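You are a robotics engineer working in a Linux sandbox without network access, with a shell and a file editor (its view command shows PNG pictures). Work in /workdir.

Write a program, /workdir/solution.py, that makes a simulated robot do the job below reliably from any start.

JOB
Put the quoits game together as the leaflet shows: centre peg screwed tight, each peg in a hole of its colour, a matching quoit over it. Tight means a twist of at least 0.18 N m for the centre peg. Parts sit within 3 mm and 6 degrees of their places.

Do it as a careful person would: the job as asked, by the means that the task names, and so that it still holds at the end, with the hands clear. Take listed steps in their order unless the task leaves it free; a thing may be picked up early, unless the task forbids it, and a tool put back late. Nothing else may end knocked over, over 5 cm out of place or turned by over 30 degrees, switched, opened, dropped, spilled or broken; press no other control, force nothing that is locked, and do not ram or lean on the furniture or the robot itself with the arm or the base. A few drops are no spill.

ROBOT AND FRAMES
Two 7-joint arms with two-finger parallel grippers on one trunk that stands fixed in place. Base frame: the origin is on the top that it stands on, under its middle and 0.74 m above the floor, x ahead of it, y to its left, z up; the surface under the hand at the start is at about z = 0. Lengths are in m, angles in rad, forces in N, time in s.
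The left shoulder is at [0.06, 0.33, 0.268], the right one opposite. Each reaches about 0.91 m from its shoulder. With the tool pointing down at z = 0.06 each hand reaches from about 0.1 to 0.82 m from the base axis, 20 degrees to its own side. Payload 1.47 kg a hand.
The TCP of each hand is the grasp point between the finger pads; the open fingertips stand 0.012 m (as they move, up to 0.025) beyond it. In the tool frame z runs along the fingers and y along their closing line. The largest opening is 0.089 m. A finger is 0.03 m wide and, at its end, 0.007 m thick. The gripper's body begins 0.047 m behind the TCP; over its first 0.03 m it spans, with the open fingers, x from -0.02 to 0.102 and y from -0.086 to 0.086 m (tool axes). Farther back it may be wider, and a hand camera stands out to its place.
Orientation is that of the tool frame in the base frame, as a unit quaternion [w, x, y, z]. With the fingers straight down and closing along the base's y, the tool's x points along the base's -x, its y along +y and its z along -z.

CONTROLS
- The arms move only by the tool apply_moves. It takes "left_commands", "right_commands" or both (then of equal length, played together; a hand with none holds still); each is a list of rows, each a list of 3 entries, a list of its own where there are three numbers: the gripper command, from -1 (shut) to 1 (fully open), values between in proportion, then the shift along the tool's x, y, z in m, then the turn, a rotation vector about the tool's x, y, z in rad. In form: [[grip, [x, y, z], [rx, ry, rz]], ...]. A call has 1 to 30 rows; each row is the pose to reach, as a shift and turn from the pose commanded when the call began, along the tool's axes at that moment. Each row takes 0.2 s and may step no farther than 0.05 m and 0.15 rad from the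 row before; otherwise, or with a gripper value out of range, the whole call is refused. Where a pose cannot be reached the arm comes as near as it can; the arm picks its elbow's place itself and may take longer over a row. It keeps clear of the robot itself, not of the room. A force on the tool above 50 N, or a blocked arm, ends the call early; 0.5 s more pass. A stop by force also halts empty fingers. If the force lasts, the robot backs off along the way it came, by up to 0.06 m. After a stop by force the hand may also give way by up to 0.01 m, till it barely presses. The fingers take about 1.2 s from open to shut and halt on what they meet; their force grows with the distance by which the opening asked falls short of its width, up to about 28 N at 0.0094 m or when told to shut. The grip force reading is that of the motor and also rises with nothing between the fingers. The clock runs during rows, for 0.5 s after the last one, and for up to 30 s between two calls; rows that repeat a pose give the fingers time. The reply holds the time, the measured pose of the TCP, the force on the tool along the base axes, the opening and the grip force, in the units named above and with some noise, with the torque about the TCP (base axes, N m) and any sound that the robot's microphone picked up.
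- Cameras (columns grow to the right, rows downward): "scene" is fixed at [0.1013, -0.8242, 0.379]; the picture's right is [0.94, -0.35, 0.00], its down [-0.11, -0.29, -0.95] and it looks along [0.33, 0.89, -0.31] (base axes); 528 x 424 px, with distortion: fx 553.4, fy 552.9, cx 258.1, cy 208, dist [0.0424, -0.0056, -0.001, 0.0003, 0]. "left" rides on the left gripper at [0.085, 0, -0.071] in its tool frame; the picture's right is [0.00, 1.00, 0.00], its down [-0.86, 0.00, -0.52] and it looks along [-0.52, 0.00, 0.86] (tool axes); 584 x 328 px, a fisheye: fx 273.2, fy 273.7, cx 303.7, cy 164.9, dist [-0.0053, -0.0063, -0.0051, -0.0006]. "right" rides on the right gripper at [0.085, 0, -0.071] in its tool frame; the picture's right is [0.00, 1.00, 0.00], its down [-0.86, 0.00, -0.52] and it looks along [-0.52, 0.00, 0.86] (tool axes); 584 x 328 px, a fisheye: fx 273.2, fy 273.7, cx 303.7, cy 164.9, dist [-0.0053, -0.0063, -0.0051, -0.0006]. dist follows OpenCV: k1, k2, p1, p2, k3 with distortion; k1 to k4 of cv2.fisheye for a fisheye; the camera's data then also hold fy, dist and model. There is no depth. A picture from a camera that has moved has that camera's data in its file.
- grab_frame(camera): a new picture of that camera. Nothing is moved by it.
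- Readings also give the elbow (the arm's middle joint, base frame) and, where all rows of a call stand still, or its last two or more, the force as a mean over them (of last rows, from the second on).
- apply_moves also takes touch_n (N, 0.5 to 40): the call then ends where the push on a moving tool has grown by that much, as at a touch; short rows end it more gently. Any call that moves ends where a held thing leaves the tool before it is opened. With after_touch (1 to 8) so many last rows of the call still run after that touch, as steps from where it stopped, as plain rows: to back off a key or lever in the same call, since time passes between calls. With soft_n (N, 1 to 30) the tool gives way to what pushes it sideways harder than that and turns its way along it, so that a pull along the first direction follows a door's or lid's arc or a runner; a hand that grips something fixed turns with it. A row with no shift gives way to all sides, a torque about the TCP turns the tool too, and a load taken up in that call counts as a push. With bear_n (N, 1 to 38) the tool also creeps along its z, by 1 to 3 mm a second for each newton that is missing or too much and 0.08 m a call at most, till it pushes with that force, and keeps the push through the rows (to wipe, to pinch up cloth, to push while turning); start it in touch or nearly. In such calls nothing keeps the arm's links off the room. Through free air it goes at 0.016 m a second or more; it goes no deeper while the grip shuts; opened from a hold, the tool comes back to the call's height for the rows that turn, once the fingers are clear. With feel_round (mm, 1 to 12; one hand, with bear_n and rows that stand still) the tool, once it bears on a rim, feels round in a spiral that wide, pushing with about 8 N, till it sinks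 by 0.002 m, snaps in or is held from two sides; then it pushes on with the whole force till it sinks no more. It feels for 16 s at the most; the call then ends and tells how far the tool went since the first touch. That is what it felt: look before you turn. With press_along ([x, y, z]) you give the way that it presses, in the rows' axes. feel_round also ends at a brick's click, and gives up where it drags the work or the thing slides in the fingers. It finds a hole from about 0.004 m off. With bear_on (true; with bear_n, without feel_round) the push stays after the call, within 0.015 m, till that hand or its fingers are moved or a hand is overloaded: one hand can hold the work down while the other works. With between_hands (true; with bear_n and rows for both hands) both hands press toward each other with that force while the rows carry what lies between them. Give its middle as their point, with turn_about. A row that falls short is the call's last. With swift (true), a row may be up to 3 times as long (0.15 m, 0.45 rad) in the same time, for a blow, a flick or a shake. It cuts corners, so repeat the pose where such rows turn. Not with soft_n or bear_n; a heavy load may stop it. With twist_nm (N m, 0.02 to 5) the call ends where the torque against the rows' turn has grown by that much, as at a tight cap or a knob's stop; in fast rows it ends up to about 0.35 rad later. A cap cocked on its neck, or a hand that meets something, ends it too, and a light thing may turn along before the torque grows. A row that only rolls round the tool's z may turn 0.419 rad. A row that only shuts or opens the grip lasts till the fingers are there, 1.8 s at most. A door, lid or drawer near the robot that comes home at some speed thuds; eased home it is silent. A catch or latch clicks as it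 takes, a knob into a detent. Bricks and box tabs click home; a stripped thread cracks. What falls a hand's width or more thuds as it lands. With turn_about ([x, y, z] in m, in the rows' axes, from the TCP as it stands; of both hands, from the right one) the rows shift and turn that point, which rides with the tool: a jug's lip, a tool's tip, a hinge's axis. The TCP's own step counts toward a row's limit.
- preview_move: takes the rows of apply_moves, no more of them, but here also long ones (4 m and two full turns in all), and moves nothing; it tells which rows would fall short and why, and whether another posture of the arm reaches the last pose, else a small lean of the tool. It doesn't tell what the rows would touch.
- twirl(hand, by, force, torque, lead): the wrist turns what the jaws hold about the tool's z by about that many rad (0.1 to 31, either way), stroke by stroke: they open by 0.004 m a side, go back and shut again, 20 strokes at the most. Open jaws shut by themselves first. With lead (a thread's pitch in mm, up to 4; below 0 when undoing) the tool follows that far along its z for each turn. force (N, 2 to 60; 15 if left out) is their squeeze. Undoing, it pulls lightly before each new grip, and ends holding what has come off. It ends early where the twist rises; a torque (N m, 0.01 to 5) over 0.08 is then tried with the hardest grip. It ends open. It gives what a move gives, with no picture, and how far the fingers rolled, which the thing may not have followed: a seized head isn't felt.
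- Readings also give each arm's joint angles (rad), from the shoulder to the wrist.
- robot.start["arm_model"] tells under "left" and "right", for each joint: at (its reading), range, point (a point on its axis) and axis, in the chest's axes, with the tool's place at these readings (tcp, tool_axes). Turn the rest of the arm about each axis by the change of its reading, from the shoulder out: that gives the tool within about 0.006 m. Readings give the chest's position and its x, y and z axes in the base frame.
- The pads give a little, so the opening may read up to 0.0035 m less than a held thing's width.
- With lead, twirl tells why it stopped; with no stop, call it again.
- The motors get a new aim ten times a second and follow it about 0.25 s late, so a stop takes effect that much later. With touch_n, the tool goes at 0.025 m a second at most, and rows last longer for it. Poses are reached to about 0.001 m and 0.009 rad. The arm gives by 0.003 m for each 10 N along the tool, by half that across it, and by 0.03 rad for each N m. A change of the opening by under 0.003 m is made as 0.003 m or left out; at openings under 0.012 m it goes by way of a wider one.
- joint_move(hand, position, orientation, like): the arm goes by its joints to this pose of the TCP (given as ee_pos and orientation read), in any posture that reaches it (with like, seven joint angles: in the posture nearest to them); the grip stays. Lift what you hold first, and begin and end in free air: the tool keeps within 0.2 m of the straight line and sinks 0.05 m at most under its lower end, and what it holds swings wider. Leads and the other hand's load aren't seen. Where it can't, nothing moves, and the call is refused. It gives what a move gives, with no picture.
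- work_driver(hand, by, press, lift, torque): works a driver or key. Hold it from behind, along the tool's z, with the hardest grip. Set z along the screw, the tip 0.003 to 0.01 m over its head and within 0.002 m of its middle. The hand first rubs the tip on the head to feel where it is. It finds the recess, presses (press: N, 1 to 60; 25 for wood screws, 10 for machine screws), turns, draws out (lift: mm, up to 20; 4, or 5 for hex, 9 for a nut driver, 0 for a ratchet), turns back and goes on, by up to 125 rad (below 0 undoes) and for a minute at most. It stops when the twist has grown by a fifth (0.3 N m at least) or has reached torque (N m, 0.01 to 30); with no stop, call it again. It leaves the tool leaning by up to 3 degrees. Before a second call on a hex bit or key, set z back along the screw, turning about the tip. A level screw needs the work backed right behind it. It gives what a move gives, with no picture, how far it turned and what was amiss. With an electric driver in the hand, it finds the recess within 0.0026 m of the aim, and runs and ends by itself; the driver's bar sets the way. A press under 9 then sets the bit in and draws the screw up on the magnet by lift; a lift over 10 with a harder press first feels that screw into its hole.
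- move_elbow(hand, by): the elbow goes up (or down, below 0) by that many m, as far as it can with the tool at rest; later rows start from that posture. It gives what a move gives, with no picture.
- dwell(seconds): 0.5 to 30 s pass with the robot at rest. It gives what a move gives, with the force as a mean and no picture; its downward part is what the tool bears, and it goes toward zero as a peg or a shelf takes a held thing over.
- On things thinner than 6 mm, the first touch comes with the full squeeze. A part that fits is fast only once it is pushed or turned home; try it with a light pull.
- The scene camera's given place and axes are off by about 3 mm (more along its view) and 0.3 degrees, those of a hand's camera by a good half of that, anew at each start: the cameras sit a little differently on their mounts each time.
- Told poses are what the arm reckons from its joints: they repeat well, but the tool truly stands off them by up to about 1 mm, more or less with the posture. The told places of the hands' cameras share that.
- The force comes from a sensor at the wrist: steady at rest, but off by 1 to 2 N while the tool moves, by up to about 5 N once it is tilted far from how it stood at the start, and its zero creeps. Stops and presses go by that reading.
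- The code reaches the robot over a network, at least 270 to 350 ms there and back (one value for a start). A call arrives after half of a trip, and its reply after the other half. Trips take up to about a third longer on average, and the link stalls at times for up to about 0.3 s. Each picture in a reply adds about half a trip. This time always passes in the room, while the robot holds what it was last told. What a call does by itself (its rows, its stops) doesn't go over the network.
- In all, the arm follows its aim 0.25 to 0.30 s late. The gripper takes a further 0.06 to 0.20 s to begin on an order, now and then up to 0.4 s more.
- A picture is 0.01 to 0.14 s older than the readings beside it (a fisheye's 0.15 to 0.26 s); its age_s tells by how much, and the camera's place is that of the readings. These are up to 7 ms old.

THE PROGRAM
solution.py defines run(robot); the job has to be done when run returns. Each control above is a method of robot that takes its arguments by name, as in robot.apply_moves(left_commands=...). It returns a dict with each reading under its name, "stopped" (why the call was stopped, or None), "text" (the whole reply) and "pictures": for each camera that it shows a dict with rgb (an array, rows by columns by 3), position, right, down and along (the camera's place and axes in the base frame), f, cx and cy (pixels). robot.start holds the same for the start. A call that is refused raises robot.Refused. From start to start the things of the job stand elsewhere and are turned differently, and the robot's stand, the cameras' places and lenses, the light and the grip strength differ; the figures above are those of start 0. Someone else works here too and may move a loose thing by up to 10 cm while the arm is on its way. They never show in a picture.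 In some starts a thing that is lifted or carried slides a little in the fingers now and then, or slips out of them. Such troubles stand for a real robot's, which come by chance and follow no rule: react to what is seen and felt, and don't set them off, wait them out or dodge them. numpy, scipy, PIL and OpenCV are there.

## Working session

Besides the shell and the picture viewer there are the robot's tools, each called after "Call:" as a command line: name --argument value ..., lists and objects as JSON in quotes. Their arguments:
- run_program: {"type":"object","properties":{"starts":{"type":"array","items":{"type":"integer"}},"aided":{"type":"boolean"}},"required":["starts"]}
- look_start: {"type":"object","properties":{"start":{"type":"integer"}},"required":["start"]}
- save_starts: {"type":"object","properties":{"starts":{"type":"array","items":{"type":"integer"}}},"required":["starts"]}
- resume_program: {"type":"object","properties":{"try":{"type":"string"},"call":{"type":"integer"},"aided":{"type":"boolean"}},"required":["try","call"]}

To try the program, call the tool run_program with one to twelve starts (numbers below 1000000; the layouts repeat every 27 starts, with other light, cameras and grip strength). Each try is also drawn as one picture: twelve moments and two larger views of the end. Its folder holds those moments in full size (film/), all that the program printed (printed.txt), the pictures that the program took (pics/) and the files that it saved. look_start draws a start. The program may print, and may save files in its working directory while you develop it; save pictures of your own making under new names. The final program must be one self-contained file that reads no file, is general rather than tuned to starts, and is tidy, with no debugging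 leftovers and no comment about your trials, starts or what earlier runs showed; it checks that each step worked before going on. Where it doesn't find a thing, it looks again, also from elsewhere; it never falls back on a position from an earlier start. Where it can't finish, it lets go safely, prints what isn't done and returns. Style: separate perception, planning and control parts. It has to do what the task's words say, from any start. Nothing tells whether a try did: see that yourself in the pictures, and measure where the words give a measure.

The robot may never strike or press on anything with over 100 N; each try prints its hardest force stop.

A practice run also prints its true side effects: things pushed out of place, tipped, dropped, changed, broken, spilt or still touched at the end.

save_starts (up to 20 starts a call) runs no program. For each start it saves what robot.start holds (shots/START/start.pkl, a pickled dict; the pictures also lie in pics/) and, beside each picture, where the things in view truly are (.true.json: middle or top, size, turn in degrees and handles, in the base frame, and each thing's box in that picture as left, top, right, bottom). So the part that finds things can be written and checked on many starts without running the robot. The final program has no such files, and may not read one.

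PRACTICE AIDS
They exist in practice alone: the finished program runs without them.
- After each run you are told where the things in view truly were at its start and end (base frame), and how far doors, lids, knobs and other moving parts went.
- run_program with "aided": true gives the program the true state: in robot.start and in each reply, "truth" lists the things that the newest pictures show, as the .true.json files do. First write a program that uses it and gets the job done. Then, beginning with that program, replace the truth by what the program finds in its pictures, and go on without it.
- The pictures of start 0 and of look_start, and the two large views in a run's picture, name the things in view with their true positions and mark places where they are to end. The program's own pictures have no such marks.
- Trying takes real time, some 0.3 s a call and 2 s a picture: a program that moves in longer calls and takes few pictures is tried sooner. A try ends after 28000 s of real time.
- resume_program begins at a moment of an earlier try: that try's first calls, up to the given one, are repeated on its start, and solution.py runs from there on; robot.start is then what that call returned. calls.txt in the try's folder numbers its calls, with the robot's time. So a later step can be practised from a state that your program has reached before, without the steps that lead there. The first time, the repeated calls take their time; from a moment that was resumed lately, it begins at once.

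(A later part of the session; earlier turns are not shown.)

```bash
cd /workdir; ls; cat build.sh; cat tmp/touch.py; wc -l src/*.py; ls runs | tail -5
```

```text
build.sh
diag.txt
pics
runs
shots
solution.py
src
start0
tmp
#!/bin/bash
# concatenates the modules; "./build.sh dev" appends the practice harness
cd /workdir
python3 - "$@" <<'P'
import sys,glob
parts=[open(f).read().strip('\n') for f in sorted(glob.glob('src/[0-9]*.py'))]
text='\n\n\n'.join(parts)+'\n'
open('tmp/sol.py','w').write(text)
if len(sys.argv)>1:
    for extra in sys.argv[1:]:
        if extra!='final': text+='\n\n'+open(f'tmp/{extra}.py').read()
    open('solution.py','w').write(text)
P
STYLES = [(2.5, 0.0012), (2.5, 0.0012), (8.0, 0.005)]
def tstate():
    return [(t["name"], np.array(t["centre"]), t["yaw"], t["tilt"]) for t in DEV['truth'] if t["name"] in ("red peg", "blue peg", "lower bar")]
def change(a, b):
    out = []
    for n, c, y, t in a:
        m = [x for x in b if x[0] == n]
        if not m: continue
        o = min(m, key=lambda x: np.linalg.norm(x[1] - c))
        out.append((round(1000 * np.linalg.norm(o[1] - c)), abs(wrap(o[2] - y, 360))))
    return np.max(out, axis=0)
def lay(self, seat):
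    rng = np.random.default_rng(1)
    self.lower_to(seat.pose, 0.012); self.measure_fit(seat)
    before = tstate(); events = []
    for block in range(45):
        force, step = STYLES[block % 3]
        for k in range(4):
            pose = shift(*rng.normal(0, 0.0005, 2)) @ seat.pose
            self.hand.feel_toward(self.aim(pose, 0.004), 6.0, 0.006)
            self.hand.feel_toward(self.aim(pose, -0.008), force, step)
            say('T', block, k, mm(self.offset(seat.pose)), self.hand.reading('wrist_force'))
        self.measure_fit(seat); now = tstate(); d = change(before, now); before = now
        if d[0] > 2 or d[1] > 2: events.append((block, force, int(d[0]), int(d[1])))
        if d[0] > 20: break
    print('EXP', seat.name, self.hand.name, 'tilt %.0f' % np.degrees(np.pi - lean(self.hand.pose)), 'blocks', block + 1, 'events', events)
    raise Enough()
Worker.lay_over_peg = lay
   104 src/00_head.py
   170 src/10_arm.py
   200 src/20_parts.py
   151 src/30_view.py
   170 src/40_search.py
   241 src/50_edges.py
   242 src/55_scene.py
   458 src/60_plan.py
   144 src/70_site.py
   133 src/80_body.py
   384 src/85_work.py
   217 src/90_job.py
  2614 total
026_start112
026_start114
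026_start115
027_start99
028_start101
```

```bash
cd /workdir; cat src/85_work.py
```

```text
# ---- Checked steps ----------------------------------------------------------

# Height of a part's own frame while it still stands on what it has to go into, and once it is in.
RIM = {"bar": STUD_TOP - BAR[2] / 2, "centre peg": STUD_TOP, "peg": BAR[2]}
HOME = {"bar": 0.0, "centre peg": BAR[2] + 0.004, "peg": BAR[2] - TENON_LENGTH}
TWIST_WANTED, TWIST_ENOUGH = 0.27, 0.22


class Worker:
    """Looks, takes, carries and fits parts, and checks each of these steps."""

    def __init__(self, body, scene):
        self.body, self.scene = body, scene
        self.planner = Planner(body.arms, scene.room, scene.parts, body.postures)
        self.hand = body.hands["right"]
        self.grip = self.first_grip = None  # the held part's pose in the tool frame: now, and when it was taken

    # -- Getting there

    def swing(self, hand, posture):
        held, load = self.scene.held, NO_BALLS
        if held:
            held.pose = self.hand.pose @ self.grip
            load = moved_balls(self.grip, held.balls()) if hand is self.hand else NO_BALLS
        parts = self.planner.others(held) if hand is self.hand else self.scene.parts
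        for leg in self.planner.path(hand.name, posture, hand.gap, load, parts):
            hand.swing(leg)
            self.check_hold()

    def travel(self, reach):
        """Puts the other arm to rest and brings the hand above the contact pose."""
        hand = self.body.hands[reach.hand]
        self.planner.attempt = reach.contact
        self.make_room(hand, reach.trail, reach.tool_balls)
        self.hand = hand
        try:
            self.swing(hand, reach.posture)
        except NoWay:
            self.make_room(hand, np.vstack([np.linspace(hand.posture, reach.posture, 7), reach.trail]), reach.tool_balls)
            self.swing(hand, reach.posture)

    def make_room(self, hand, trail, tool_balls):
        """Takes the other arm out of a hand's way; the hand itself gives way for that if it has to."""
        other = self.body.hands[other_hand(hand.name)]
        try:
            self.rest(other, self.planner.parks_beside(hand.name, np.vstack([hand.posture, trail]), tool_balls))
        except NoWay:
            parks = self.planner.parks_beside(hand.name, trail, tool_balls)
            with suppress(NoWay):
                return self.rest(other, parks)
            if not parks:
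                raise
            self.rest(hand, self.planner.parks_beside(other.name, np.linspace(other.posture, parks[0], 5), hand_balls(FULL_GAP)))
            self.rest(other, parks)

    def rest(self, hand, parks):
        for park in parks[:9:3]:
            with suppress(NoWay):
                if np.abs(hand.posture - park).max() > 0.02:
                    self.swing(hand, park)
                return
        raise NoWay(f"the {hand.name} arm finds no way to a rest")

    def lift_clear(self):
        """Straight up, until the fingers and what they hold are above the pegs."""
        lowest = self.hand.pose[2, 3] - 0.03
        if self.scene.held:
            lowest = min(lowest, moved_balls(self.hand.pose @ self.grip, self.scene.held.balls())[:, 2].min() - 0.01)
        if lowest < 0.1:
            self.hand.feel_toward(shift(z=min(0.125 - lowest, 0.125)) @ self.hand.pose, 15.0)

    # -- Looking

    def look(self):
        """A view from the working hand; each one also tells a little more about its camera's place."""
        scene, camera = self.scene, self.hand.name
        if scene.held:
            scene.held.pose = self.hand.pose @ self.grip
        view = self.body.view(camera)
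        cover = [part for part in scene.parts if part is scene.held or part in scene.built and part.kind != "bar"]
        flat = [part for part in scene.parts if part.kind in ("bar", "quoit") and part not in cover and not on_the_cross(part)]
        self.body.refine_mount(camera, view.without(cover), flat)
        view.pose = view.given @ self.body.mounts[camera]
        return view

    def look_at(self, point, height, avoid=()):
        reach = self.planner.viewing(point, height, avoid=avoid)
        if reach:
            self.travel(reach)
        return reach and self.look()

    def seek(self, views=()):
        """Looks from more and more places until all parts are found."""
        scene, visited = self.scene, []
        first = [] if views else [part.middle * [1, 1, 0] for part in scene.missing]
        if not views:
            self.body.command("dwell", seconds=2.0)  # what has fallen has to come to rest
        views = list(views) or [self.look()]
        for _ in range(14):
            known = [part for part in scene.parts if part.is_rod or part.kind == "quoit"] if first else []
            hints = scene.take_stock([view.without(known) for view in views]) if visited or not first else []
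            if not set(scene.missing) - {scene.holder}:
                return
            for point in first + hints:
                if all(np.linalg.norm(point - other) > 0.1 for other in visited):
                    visited.append(point)
                    view = self.look_at(point, 0.3)
                    if view:
                        views.append(view)
                        break
        raise Trouble("not found: " + ", ".join(part.name for part in scene.missing))

    def sight(self, part, view):
        """Brings a part's pose up to date. If it isn't seen it counts as lost, unless a peg keeps it from straying."""
        if part not in self.scene.track(view, part) and not on_the_cross(part):
            self.scene.lose(part)
            raise Trouble(f"the {part.name} is not where it was seen")

    def check_hold(self):
        part = self.scene.held
        if part and not holds(part, self.hand.gap):
            part.pose, self.scene.held = self.hand.pose @ self.grip, None
            self.scene.lose(part)
            raise Trouble(f"the {part.name} slipped out of the fingers")

    def measure_grip(self, view):
        """Finds the held part in a picture; returns whether it shows there."""
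        tool, part = self.hand.pose, self.scene.held
        if part.kind == "quoit":
            view = view.without([other for other in self.scene.built if other.is_rod])
            support, found = find_quoit_in_hand(view, part, tool, self.hand.reading("grip_force"))
        else:
            support, found = find_in_hand(view, part, tool)
        seen = support > (0.28 if part.kind == "quoit" else 0.4)
        if seen:
            self.grip, part.pose = inverse(tool) @ found.pose, found.pose
        return seen

    def measure_fit(self, seat):
        """Measures the seat close up, and the held part too, unless it is a peg, which doesn't show against its disc."""
        view, part = self.look(), self.scene.held
        if part.kind != "peg":
            self.measure_grip(view)
        if not self.scene.sees_seat(view, seat):
            raise Trouble(f"the {seat.bar.name} is not seen under the {part.name}")

    def correct_depth(self, height):
        """Takes a touch as the measure of how deep the held part sits in the fingers: it is at this height."""
        tool = self.hand.pose
        self.grip = inverse(tool) @ along_sight(carry(tool, EYE), tool @ self.grip, np.zeros(3), height)

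    # -- Taking and letting go

    def take(self, part, reach):
        """Picks a part up. Returns False, with an empty hand, if it has been moved since the plan was made."""
        self.body.hands[reach.hand].set_gap(opening_for(part))
        self.travel(reach)
        hand = self.hand
        self.sight(part, self.look())
        contact = nearest_same(part, part.pose, reach.contact @ reach.grip) @ inverse(reach.grip)
        if not self.planner.still_fits(reach, contact, part, hand_balls(opening_for(part))):
            return False
        hand.move(shift(z=reach.lift) @ contact)
        if hand.feel_toward(contact) and hand.pose[2, 3] > contact[2, 3] + 0.003:
            raise Trouble(f"the fingers met something on their way down to the {part.name}")
        hand.set_gap(0.0)
        if not holds(part, hand.gap):
            hand.set_gap(opening_for(part))
            hand.rise(reach.lift)
            if part not in self.scene.track(self.look(), part):
                self.scene.lose(part)
            raise Trouble(f"the fingers did not close on the {part.name}")
        self.scene.held = part
        self.scene.handled.add(part)
        self.grip = self.first_grip = centred(part, reach.grip, hand.pose)
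        hand.rise(reach.lift)
        self.check_hold()
        return True

    def let_go(self):
        part, hand = self.scene.held, self.hand
        part.pose, self.scene.held = resting_pose(part.at(hand.pose @ self.grip)), None
        hand.set_gap(RELEASE[part.kind])
        hand.rise(LIFT)

    def aim(self, pose, height=0.0):
        """The tool's pose that brings the held part `height` above a pose like this one."""
        return shift(z=height) @ nearest_same(self.scene.held, pose, self.hand.pose @ self.grip) @ inverse(self.grip)

    def offset(self, pose):
        """Where the held part is, counted from a pose."""
        return (self.hand.pose @ self.grip - pose)[:3, 3]

    def bring(self, seats):
        """Carries the held part to above the handiest of the seats, and returns that seat."""
        part = self.scene.held
        for _ in range(4):
            reach = self.planner.placing(self.hand.name, part, self.grip, [seat.pose for seat in seats])
            if not reach:
                break
            self.travel(reach)
            seat = min(seats, key=lambda seat: apart(seat.pose, reach.contact @ self.grip))
            view = self.look()
            gripped = self.measure_grip(view)
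            if seat.bar and not shows_fit(part, self.grip, 0.36):
                raise Trouble(f"the {part.name} has swung round in the fingers")
            self.scene.track(view)
            if seat.bar and not (self.scene.sees_seat(view, seat) and gripped):
                self.planner.avoid_last_attempt()
            elif self.planner.still_fits(reach, self.aim(seat.pose), part, hand_balls(RELEASE[part.kind])):
                self.hand.move(self.aim(seat.pose, LIFT))
                return seat
        raise Trouble(f"the {part.name} cannot be brought to its place")

    def lower_to(self, pose, height):
        """Lowers the held part to above a pose; returns whether it touched something before."""
        touched = self.hand.feel_toward(self.aim(pose, height), 4.0)
        self.check_hold()
        return touched

    def hover(self, pose, height):
        """Brings the held part exactly above a pose; the joints stick a little, so this may take a few moves."""
        for _ in range(3):
            self.hand.feel_toward(self.aim(pose, height), 6.0, 0.004)
            if np.hypot(*self.offset(pose)[:2]) < 0.0005:
                return

    def touch_down(self, pose, height):
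        touched = self.hand.feel_toward(self.aim(pose, height), 2.5, 0.0012)
        self.check_hold()
        return touched

    def set_down(self, pose):
        """Lowers the held part until it rests on the table, and lets go."""
        part = self.scene.held
        if not (self.lower_to(pose, 0.007) or self.touch_down(pose, -0.03)):
            self.give_up_hold()
            raise Trouble(f"the {part.name} was not held as it seemed")
        if self.offset(pose)[2] > (0.03 if part.is_rod else 0.012):
            self.lift_clear()
            self.scene.track(self.look())
            raise Trouble(f"the {part.name} does not come to rest on the table")
        self.grip = inverse(self.hand.pose) @ shift(z=-self.offset(pose)[2]) @ self.hand.pose @ self.grip
        self.let_go()

    def give_up_hold(self):
        """Lowers the held part right where it is until it touches something, and lets go."""
        part = self.scene.held
        self.hand.feel_toward(shift(z=-self.hand.pose[2, 3]) @ self.hand.pose, 4.0)
        self.let_go()
        self.scene.lose(part)

    # -- Fitting

    def lay_over_peg(self, seat):
        """Lowers the held quoit onto the bar, and lets go once it lies round the peg's axis."""
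        seat = replace(seat, local=shift(-0.0004 * np.sign(seat.local[0, 3])) @ seat.local)  # safe from the bar's end
        if self.lower_to(seat.pose, 0.012) and self.offset(seat.pose)[2] > 0.025:
            raise Trouble(f"the {self.scene.held.name} met something on its way down")
        self.measure_fit(seat)
        for _ in range(3):
            self.hover(seat.pose, 0.004)
            if not self.touch_down(seat.pose, -0.008):
                raise Trouble(f"the {self.scene.held.name} found nothing to rest on")
            self.correct_depth(seat.pose[2, 3])
            self.measure_fit(seat)
            if np.hypot(*self.offset(seat.pose)[:2]) < 0.001:
                break
        self.let_go()

    def insert(self, seat):
        """Brings the held part into its seat and lets go. After a few misses it is lifted and measured anew."""
        search = HoleSearch()
        for _ in range(5):
            if self.feel_for_hole(seat, search):
                return self.let_go()
            self.hand.feel_toward(shift(z=LIFT - self.offset(seat.pose)[2]) @ self.hand.pose, 15.0)
            self.check_hold()
            self.measure_grip(self.look())
            self.hand.move(self.aim(seat.pose, LIFT))
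        raise Trouble(f"the {self.scene.held.name} does not go into its place")

    def feel_for_hole(self, seat, search):
        """A few light touches round the hole; returns whether the held part has gone all the way in."""
        kind, level = self.scene.held.kind, seat.pose[2, 3]
        rim, home = RIM[kind] - level, HOME[kind] - level
        if self.lower_to(seat.pose, rim + 0.007):
            if self.offset(seat.pose)[2] > rim + 0.025:
                raise Trouble(f"the {self.scene.held.name} met something on its way down")
            self.correct_depth(RIM[kind])
            return False
        self.measure_fit(seat)
        for _ in range(4):
            target = shift(*search.best()) @ seat.pose
            self.hover(target, rim + 0.003)
            self.touch_down(target, home - 0.004)
            height = self.offset(seat.pose)[2]
            if height < rim - 0.004:
                return self.press_home(seat, home)
            self.correct_depth(RIM[kind] + 0.3 * (height - rim))
            if height > rim + 0.002:
                break
            self.measure_fit(seat)
            search.missed(self.offset(seat.pose)[:2])
        return False

    def press_home(self, seat, home):
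        """Pushes on a part that has entered its hole, and turns it to and fro while it sticks."""
        hand = self.hand
        for yaw in (0.0, 0.02, -0.04, 0.06, -0.08):
            place = (hand.pose @ self.grip)[:3, 3]
            if yaw:
                hand.go(shift(*place) @ turn(z=yaw) @ shift(*-place) @ hand.pose, 0.002)
            hand.feel_toward(shift(z=home - 0.005 - self.offset(seat.pose)[2]) @ hand.pose, 6.0, 0.002)
            self.check_hold()
            if self.offset(seat.pose)[2] < home + 0.003:
                return True
        return False

    def confirm(self, seat, view):
        """Whether the picture shows the seat's part in its place; a bar or quoit beside it counts as loose again."""
        if not self.scene.sees_seat(view, seat):
            return False
        support, found = self.scene.find_seated(view, seat)
        seen, in_place = support > 0.45, is_in_place(view, seat, found)
        if seen and not in_place and not found.is_rod:
            seat.part.pose, seat.part, seat.refits = resting_pose(found), None, seat.refits + 1
            raise Trouble(f"the {found.name} does not sit right")
        return seen and in_place

    def screw_tight(self):
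        """Turns the centre peg home stroke by stroke. Pressing down keeps the cross from turning along."""
        peg, seat = self.scene.centre, self.scene.seats[2]
        reach = self.planner.turning(peg)
        if not reach:
            raise Trouble("no hand has room to turn the centre peg")
        self.body.hands[reach.hand].set_gap(OPENING[peg.kind])
        self.travel(reach)
        hand = self.hand
        if not {self.scene.lower, self.scene.upper} & set(self.scene.track(self.look(), self.scene.lower)):
            raise Trouble("the cross is not where it was seen")

        def middle():
            return shift(*(seat.pose - reach.contact @ reach.grip)[:3, 3]) @ reach.contact

        def take_hold(roll):
            hand.expect_free(hand.roll(roll - rotvec(inverse(middle()) @ hand.pose)[2], 0.4))
            self.scene.track(self.look(), self.scene.lower)
            hand.feel_toward(middle() @ turn(z=roll))
            hand.set_gap(0.0)
            if not holds(peg, hand.gap):
                hand.set_gap(OPENING[peg.kind])
                raise Trouble("the fingers did not close on the centre peg")

        def open_up():
            hand.order_gap(RELEASE[peg.kind])
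            hand.play(-0.005 * UP, np.zeros(3), 1)
            hand.set_gap(RELEASE[peg.kind])

        hand.move(shift(z=LIFT) @ middle())
        if hand.feel_toward(middle()):
            raise Trouble("the fingers met something on their way down to the centre peg")
        twist = 0.0
        for _ in range(10):
            take_hold(-STROKE / 2)
            stiff = hand.roll(STROKE, 0.25, bear_n=9, twist_nm=0.12)
            open_up()
            if stiff:
                take_hold(0.0)
                twist = self.tighten()
                open_up()
                if twist >= TWIST_ENOUGH:
                    break
        hand.rise(LIFT)
        if twist < TWIST_ENOUGH:
            raise Trouble(f"the centre peg took a twist of only {twist:.2f} N m")

    def tighten(self):
        """Turns on in small steps; returns the highest twist that the peg took."""
        zero, twists = self.hand.reading("moment")[2], []
        while len(twists) < 14 and max(twists, default=0) < TWIST_WANTED:
            self.hand.roll(0.04, 0.025, bear_n=8)
            twists.append(self.hand.reading("moment")[2] - zero)
        return max(twists)
```

```bash
cd /workdir; cat src/90_job.py; cat tmp/dev.py
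```

```text
# ---- The job ----------------------------------------------------------------

def survey(body):
    """Finds the room and the parts from where the hands stand, and the hand cameras' true places."""
    first = {camera: [body.view(camera, picture)] for camera, picture in body.robot.start["pictures"].items()}
    for tries_left in (1, 0):
        for name, views in body.look_round().items():
            first[name] += views
        views = [view for own in first.values() for view in own]
        try:
            scene = Scene(find_room(ColourMap(views, (0.25, 0), 0.95, 0.004)))
            break
        except Trouble:
            if not tries_left:
                raise
            for hand in body.hands.values():
                hand.feel_toward(shift(z=0.08) @ hand.pose)
    scene.take_stock(views)
    flat = [part for part in scene.parts if part.kind in ("bar", "quoit")]
    for name in HANDS:
        body.mounts[name] = calibrate(first[name], flat, body.mounts[name])
    return scene, views


class Job:
    """Decides, from what is known of the parts, which step comes next."""

    def __init__(self, robot):
        self.body = Body(robot)
        self.scene, views = survey(self.body)
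        self.worker = Worker(self.body, self.scene)
        self.planner = self.worker.planner
        self.first_views, self.site, self.put_backs = views, None, 0
        self.shifted, self.hindered = [], []  # parts that were moved to a free spot, and that could not be
        self.tight = self.inspected = False

    def undone(self):
        seats = [f"{seat.name} in its place" for seat in self.scene.seats if not seat.part]
        return seats + ["centre peg tight"] * (not self.tight) + ["last check"] * (not self.inspected)

    def step(self):
        scene = self.scene
        if scene.held:
            return self.put_back()
        self.put_backs = 0
        if self.body.heard_thud:  # something has fallen, and may have taken other parts with it
            self.body.heard_thud = False
            return self.verify([seat for seat in scene.seats[2:] if seat.part])
        if set(scene.missing) - {scene.holder}:
            views, self.first_views = self.first_views, ()
            return self.worker.seek(views)
        self.first_views = ()
        if self.site is None:
            self.site = choose_site(self.planner)
        if scene.upper in scene.built:
            self.site = scene.lower.pose
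        else:
            laid = apart(scene.lower.pose, self.site) < 0.015 and abs(wrap(heading(scene.lower.pose) - heading(self.site), np.pi)) < 0.1
            scene.seats[0].part = scene.lower if laid else None
            for part in scene.loose:
                if in_the_way(self.site, part):
                    return self.move_aside(part)
        if scene.centre in scene.built and not self.tight:
            self.worker.screw_tight()
            self.tight = True
            return None
        for stage in (scene.seats[:1], scene.seats[1:2], scene.seats[2:3], scene.seats[3:7], scene.seats[7:]):
            empty = [seat for seat in stage if not seat.part]
            if empty:
                return self.fill([Seat("lower bar", self.site)] if empty[0] is scene.seats[0] else empty)
        self.verify(scene.seats[3:])
        self.inspected = True
        return None

    def fill(self, seats):
        """Brings a loose part into one of these seats, or a step nearer to it."""
        worker, plans = self.worker, []
        options = {part: [seat for seat in seats if seat.name == part.name] for part in self.scene.loose}
        options = {part: fitting for part, fitting in options.items() if fitting}
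        for part, fitting in options.items():
            reach = not part.lying and self.planner.transfer(part, [seat.pose for seat in fitting])
            plans += [(reach, part)] if reach else []
        if not plans:
            part = min(options, key=self.hindered.count)
            return self.make_possible(part, [seat.pose for seat in options[part]])
        reach, part = min(plans, key=lambda plan: plan[0].cost)
        if not worker.take(part, reach):
            return None
        seat = worker.bring(options[part])
        if not seat.bar:
            return self.put_down(seat.pose)
        if part.kind == "quoit":
            worker.lay_over_peg(seat)
        else:
            worker.insert(seat)
        seat.part = part
        if not worker.confirm(seat, worker.look()):
            self.verify([seat])
        return None

    def put_down(self, pose):
        part = self.scene.held
        self.worker.set_down(pose)
        view = self.worker.look()
        stands = part.is_rod and not part.lying and (presence(view, [part]) or 0.0) > 0.8
        if not stands and part not in self.scene.track(view, part):
            self.scene.lose(part)

    def make_possible(self, part, goals):
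        """Stands a peg up, passes a part to the other hand, or moves a neighbour that takes the hand's room."""
        if self.shift_part(part, goals):
            return
        before = part.middle
        view = self.worker.look_at(before * [1, 1, 0], 0.3)
        if view:
            self.worker.sight(part, view)
        if np.linalg.norm(part.middle - before) > 0.008:
            return
        stuck = not any(self.planner.picking(hand, part, grip) for hand in HANDS for _, grip in grips_of(part))
        point = part.middle if stuck else goals[0][:3, 3]
        gaps = {other: np.linalg.norm(other.placed_balls()[:, :2] - point[:2], axis=1).min() for other in self.scene.loose
                if other is not part and (other.kind != "peg" or other.lying)}
        if not any(self.shift_part(other, []) for other in sorted(gaps, key=gaps.get) if gaps[other] < 0.15):
            self.hindered.append(part)
            raise Trouble(f"no hand can bring the {part.name} to its place")

    def move_aside(self, part):
        goals = [placed.pose for placed in finished_game(self.site) if placed.name == part.name]
        if not self.shift_part(part, goals):
            self.make_possible(part, [])

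    def shift_part(self, part, goals):
        """Moves a part to a free spot from which it can go on to one of the goals; False if there is none."""
        plan = self.shifted.count(part) < 5 and stopover(self.planner, part, self.site, goals)
        if plan and self.worker.take(part, plan[0]):
            self.shifted.append(part)
            self.put_down(self.worker.bring([Seat(part.name, plan[1])]).pose)
        return bool(plan)

    def put_back(self):
        """Sets the held part down on a free spot. If it has swung round in the fingers, the table turns it back."""
        worker, part = self.worker, self.scene.held
        part.pose = worker.hand.pose @ worker.grip
        self.put_backs += 1
        for grip, lift in ((worker.grip, LIFT), (worker.first_grip, 0.17)) if self.put_backs < 4 else ():
            for upright in (True, False) if part.is_rod else (False,):
                for spot in free_spots(self.planner, part, self.site, [worker.hand.name], upright):
                    reach = self.planner.placing(worker.hand.name, part, grip, [spot], lift=lift)
                    if reach:
                        worker.travel(reach)
                        worker.grip = grip
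                        return self.put_down(spot)
        return worker.give_up_hold()

    def verify(self, seats):
        """Looks until the part of each of these seats has been seen in its place; each quoit gets a look of its own."""
        scene, unseen = self.scene, list(seats)
        for seat in reversed(seats):
            eyes = []
            while seat in unseen and len(eyes) < 3:
                view = self.worker.look_at(seat.pose[:3, 3], 0.27, eyes)
                if not view:
                    break
                eyes.append(view.eye)
                scene.track(view)
                shown = [other for other in unseen if other is seat or other.part.kind != "quoit" and in_plain_view(view, other.part)]
                unseen = [other for other in unseen if other not in shown or not self.worker.confirm(other, view)]
        for seat in unseen:
            scene.lose(seat.part)
            seat.part = None
        if unseen:
            raise Trouble("not seen in place: " + ", ".join(seat.name for seat in unseen))

    def work(self):
        troubles = 0
        for _ in range(90):
            if not self.undone() or troubles > 16:
                return
            try:
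                self.step()
            except Trouble as trouble:
                print(f"Trouble: {trouble}")
                troubles += 1
                self.recover()

    def recover(self):
        self.planner.avoid_last_attempt()
        for action in (self.worker.check_hold, self.worker.lift_clear):
            try:
                action()
            except Trouble as trouble:
                print(f"Trouble: {trouble}")

    def withdraw(self):
        """Lets go of anything still held, and takes the hands away from the game."""
        worker = self.worker
        for _ in range(5):
            with suppress(Trouble):
                if self.scene.held:
                    self.put_back()
        worker.lift_clear()
        other = other_hand(worker.hand.name)
        worker.rest(worker.hand, self.planner.parks_beside(other, self.body.postures[other], hand_balls(FULL_GAP)))


def run(robot):
    try:
        job = Job(robot)
    except Trouble as trouble:
        print(f"Nothing is done: {trouble}")
        return
    job.work()
    try:
        job.withdraw()
    except Trouble as trouble:
        print(f"Trouble: {trouble}")
    print("Not done: " + "; ".join(job.undone()) if job.undone() else "The quoits game is put together.")
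# ---- practice harness
import pickle, time, traceback
DEV = dict(truth=[], n=2, log=[], t0=time.time(), job=None, calls=0)
np.set_printoptions(suppress=True, linewidth=200, legacy='1.25')
def mm(v): return np.round(np.asarray(v) * 1000, 1).tolist()
import builtins
DIAG = open('diag.txt', 'w')
def say(*a): builtins.print('[%4.0f p%d c%d]' % (DEV.get('time', 0), DEV['n'], DEV['calls']), *a, file=DIAG, flush=True)
def print(*a): builtins.print('[%d]' % DEV.get('time', 0), *a); say(*a)
class Proxy:
    def __init__(s, r): s.r, s.start, s.Refused = r, r.start, r.Refused
    def __getattr__(s, name):
        def call(**k):
            try: rep = getattr(s.r, name)(**k)
            except s.Refused as e: say('   REFUSED', name, str(e)[:80]); raise
            DEV['calls'] += 1
            if name == 'grab_frame': DEV['truth'] = rep.get('truth', []); DEV['n'] += 1; DEV['pic'] = (k['camera'], rep['pictures'][k['camera']])
            else:
                DEV['time'] = rep['time_s']
                if rep['stopped'] and 'as much as was asked' not in rep['stopped']: say('   STOP', name, rep['stopped'][:150])
                if name == 'joint_move':
                    d = np.array(rep[k['hand'] + '_joint angles']) - k['like']
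                    if np.abs(d).max() > 0.3: say('   JM off', d.round(2), np.round(k['like'], 2))
                snd = {a: b for a, b in rep.items() if 'sound' in a or 'hear' in a}
                if snd: say('   SOUND', snd)
            return rep
        return call
def terr(part):
    T = [t for t in DEV['truth'] if t['name'].endswith(part.name if part.kind != 'holder' else 'holder')]
    if not T: return '?'
    t = min(T, key=lambda t: np.linalg.norm(part.middle - t['centre']))
    mid = part.middle if part.is_rod else carry(part.pose, [0, 0, {'quoit': .007, 'holder': .011}.get(part.kind, .016 if part.colour == 'red' else .01)])
    s = str(mm(mid - t['centre'])).replace(' ', '')
    if part.kind in ('bar', 'holder'): s += 'y%.1f' % wrap(np.degrees(heading(part.pose)) - t['yaw'], 180)
    if t['tilt'] or lean(part.pose) > .01: s += 't%d/%.1f' % (t['tilt'], np.degrees(lean(part.pose)))
    return s
def short(p): return ''.join(w[0] for w in p.name.split())
def hook(cls, name, before=None, after=None):
    f = getattr(cls, name)
    def g(self, *a, **k):
        if before: before(self, *a, **k)
        r = f(self, *a, **k)
        if after: after(self, r, *a, **k)
        return r
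    setattr(cls, name, g)
def logview(body, view, camera, picture=None):
    j = DEV['job']; sc = getattr(j, 'scene', None); w = getattr(j, 'worker', None)
    pic = picture or DEV['pic'][1]
    DEV['log'].append(dict(n=DEV['n'], camera=camera, png=cv2.imencode('.png', np.asarray(pic['rgb']))[1], pic={k: v for k, v in pic.items() if k != 'rgb'},
        st={k: v for k, v in body.readings.items() if k.startswith(('left', 'right')) and 'joints' not in k}, mount=body.mounts[camera], truth=DEV['truth'],
        parts=[(p.kind, p.colour, p.pose.copy(), p is sc.held, p in sc.built) for p in sc.parts] if sc else [], grip=w and w.grip,
        room=sc and (sc.room.table, sc.room.half_size, sc.room.leaflet)))
hook(Body, 'view', after=logview)
hook(Job, '__init__', before=lambda s, r: DEV.update(job=s), after=lambda s, r, _: say('survey: missing', [p.name for p in s.scene.missing], 'mounts', {h: (mm(s.body.mounts[h][:3, 3]), mm(rotvec(s.body.mounts[h]))) for h in HANDS}, '\n     ', ' '.join(short(p) + str(np.round(p.middle[:2], 3)) + 'L' * int(p.lying) for p in s.scene.parts)))
hook(Scene, 'track', after=lambda s, r, v, w=None: say('  track', ' '.join(short(p) + terr(p) for p in r)))
hook(Scene, 'measure_seat', after=lambda s, r, v, seat: say('  seat', r, terr(seat.bar), mm(seat.pose[:2, 3])))
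hook(Scene, 'find_seated', after=lambda s, r, v, seat: say('  seated', seat.name, '%.2f' % r[0], 'off', mm((r[1].pose - seat.pose)[:2, 3]), 'lean %.1f' % np.degrees(lean(r[1].pose)), terr(r[1])))
hook(Scene, 'take_stock', after=lambda s, r, v: say('  stock', len(v), 'missing', [p.name for p in s.missing]))
hook(Worker, 'take', before=lambda s, p, r: say('TAKE', p.name, r.hand, 'cost %.1f' % r.cost, 'at', p.middle.round(3), 'tilt %.0f' % np.degrees(np.pi - lean(r.contact)), 'q', r.posture.round(1)), after=lambda s, res, p, r: say('  took', res, s.hand.gap, s.hand.reading('grip_force')))
hook(Worker, 'bring', before=lambda s, seats: say(' BRING', [x.pose[:2, 3].round(3).tolist() for x in seats]), after=lambda s, r, seats: say('  q', s.hand.posture.round(1)))
hook(Worker, 'look_at', before=lambda s, p, *a: say(' LOOK AT', p.round(2)))
hook(Worker, 'let_go', before=lambda s: say('  let go at', mm((s.hand.pose @ s.grip)[:3, 3]), 'F', s.hand.reading('wrist_force')))
hook(Worker, 'screw_tight', before=lambda s: say('SCREW'))
hook(Worker, 'tighten', after=lambda s, r: say('  twist %.2f' % r))
hook(Hand, 'roll', after=lambda s, r, a, st, **k: k and say('   roll %.2f' % a, 'stop' * bool(r), mm(s.pose[:3, 3]), 'F', s.reading('wrist_force'), 'M', s.reading('moment'), s.gap))
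hook(HoleSearch, 'missed', before=lambda s, o: say('   miss aim', mm(s.best()), 'at', mm(o)))
hook(Worker, 'touch_down', after=lambda s, r, pose, h: say('   touch', r, mm(s.offset(pose)), 'F', s.hand.reading('wrist_force')))
hook(Worker, 'press_home', after=lambda s, r, seat, h: say('   press', r, mm(s.offset(seat.pose))))
class Enough(BaseException): pass
def cap(s):
    if DEV.get('time', 0) > CAP_S or DEV.get('tr', 0) >= CAP_T: raise Enough()
hook(Job, 'step', before=cap)
hook(Job, 'recover', before=lambda s: DEV.update(tr=DEV.get('tr', 0) + 1))
CAP_S, CAP_T = 2200, 10
hook(Job, 'work', after=lambda s, r: say('final', ' '.join(short(p) + terr(p) for p in s.scene.parts)))
hook(Job, 'verify', before=lambda s, seats: say('VERIFY', len(seats)))
hook(Scene, 'find_moved', after=lambda s, r, v, p, d: r[0] and print('MOVED', p.name, mm(r[1].middle - p.middle), terr(r[1])))
hook(Job, 'put_back', before=lambda s: say('PUT BACK'))
hook(Job, 'shift_part', before=lambda s, p, g: say('SHIFT', p.name))
_fih = find_in_hand
def find_in_hand(view, part, tool):
    r = _fih(view, part, tool); d = inverse(tool) @ r[1].pose @ inverse(part.pose) @ tool
    say('  in hand %.2f' % r[0], 'd', mm(d[:3, 3]), 'rot', np.degrees(rotvec(d)).round(1).tolist(), 'origin moved', mm((inverse(tool) @ r[1].pose - inverse(tool) @ part.pose)[:3, 3]), terr(r[1])); return r
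_fq = find_quoit_in_hand
def find_quoit_in_hand(view, part, tool, f):
    r = _fq(view, part, tool, f); say('  in hand %.2f' % r[0], 'moved', mm((r[1].pose - part.pose)[:3, 3]), terr(r[1])); return r
_cs = choose_site
def choose_site(p):
    r = _cs(p); say('site', r[:2, 3].round(3), np.degrees(heading(r)).round()); return r
def judge(job, r):
    out = []
    for seat in job.scene.seats[7:]:
        for e in reversed(DEV['log']):
            near = [t for t in e['truth'] if np.hypot(*(np.array(t['centre'][:2]) - seat.pose[:2, 3])) < .02 and 'holder' not in t['name']]
            q = [t for t in near if t['name'] == seat.name]; p = [t for t in near if t['name'] == seat.name.replace('quoit', 'peg')]
            if q and p: out.append('%.1f/z%d,%d/t%d,%d' % (1000 * np.hypot(*np.subtract(q[0]['centre'], p[0]['centre'])[:2]), round(1000 * q[0]['centre'][2]), round(1000 * p[0]['centre'][2]), q[0]['tilt'], p[0]['tilt'])); break
        else: out.append('?')
    print('JUDGE', ' '.join(o.replace('/z27,53/t0,0', '') for o in out), 'twist', DEV.get('twist'))
hook(Job, 'work', after=judge)
hook(Worker, 'tighten', after=lambda s, r: DEV.update(twist=round(r, 2)))
_run = run
def run(robot):
    try: _run(Proxy(robot))
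    except Enough: print('CAPPED')
    except Exception: print(traceback.format_exc())
    finally:
        import resource; say('END', resource.getrusage(resource.RUSAGE_SELF).ru_maxrss // 1024, 'MB'); pickle.dump(DEV['log'], open('log.pkl', 'wb'))
```

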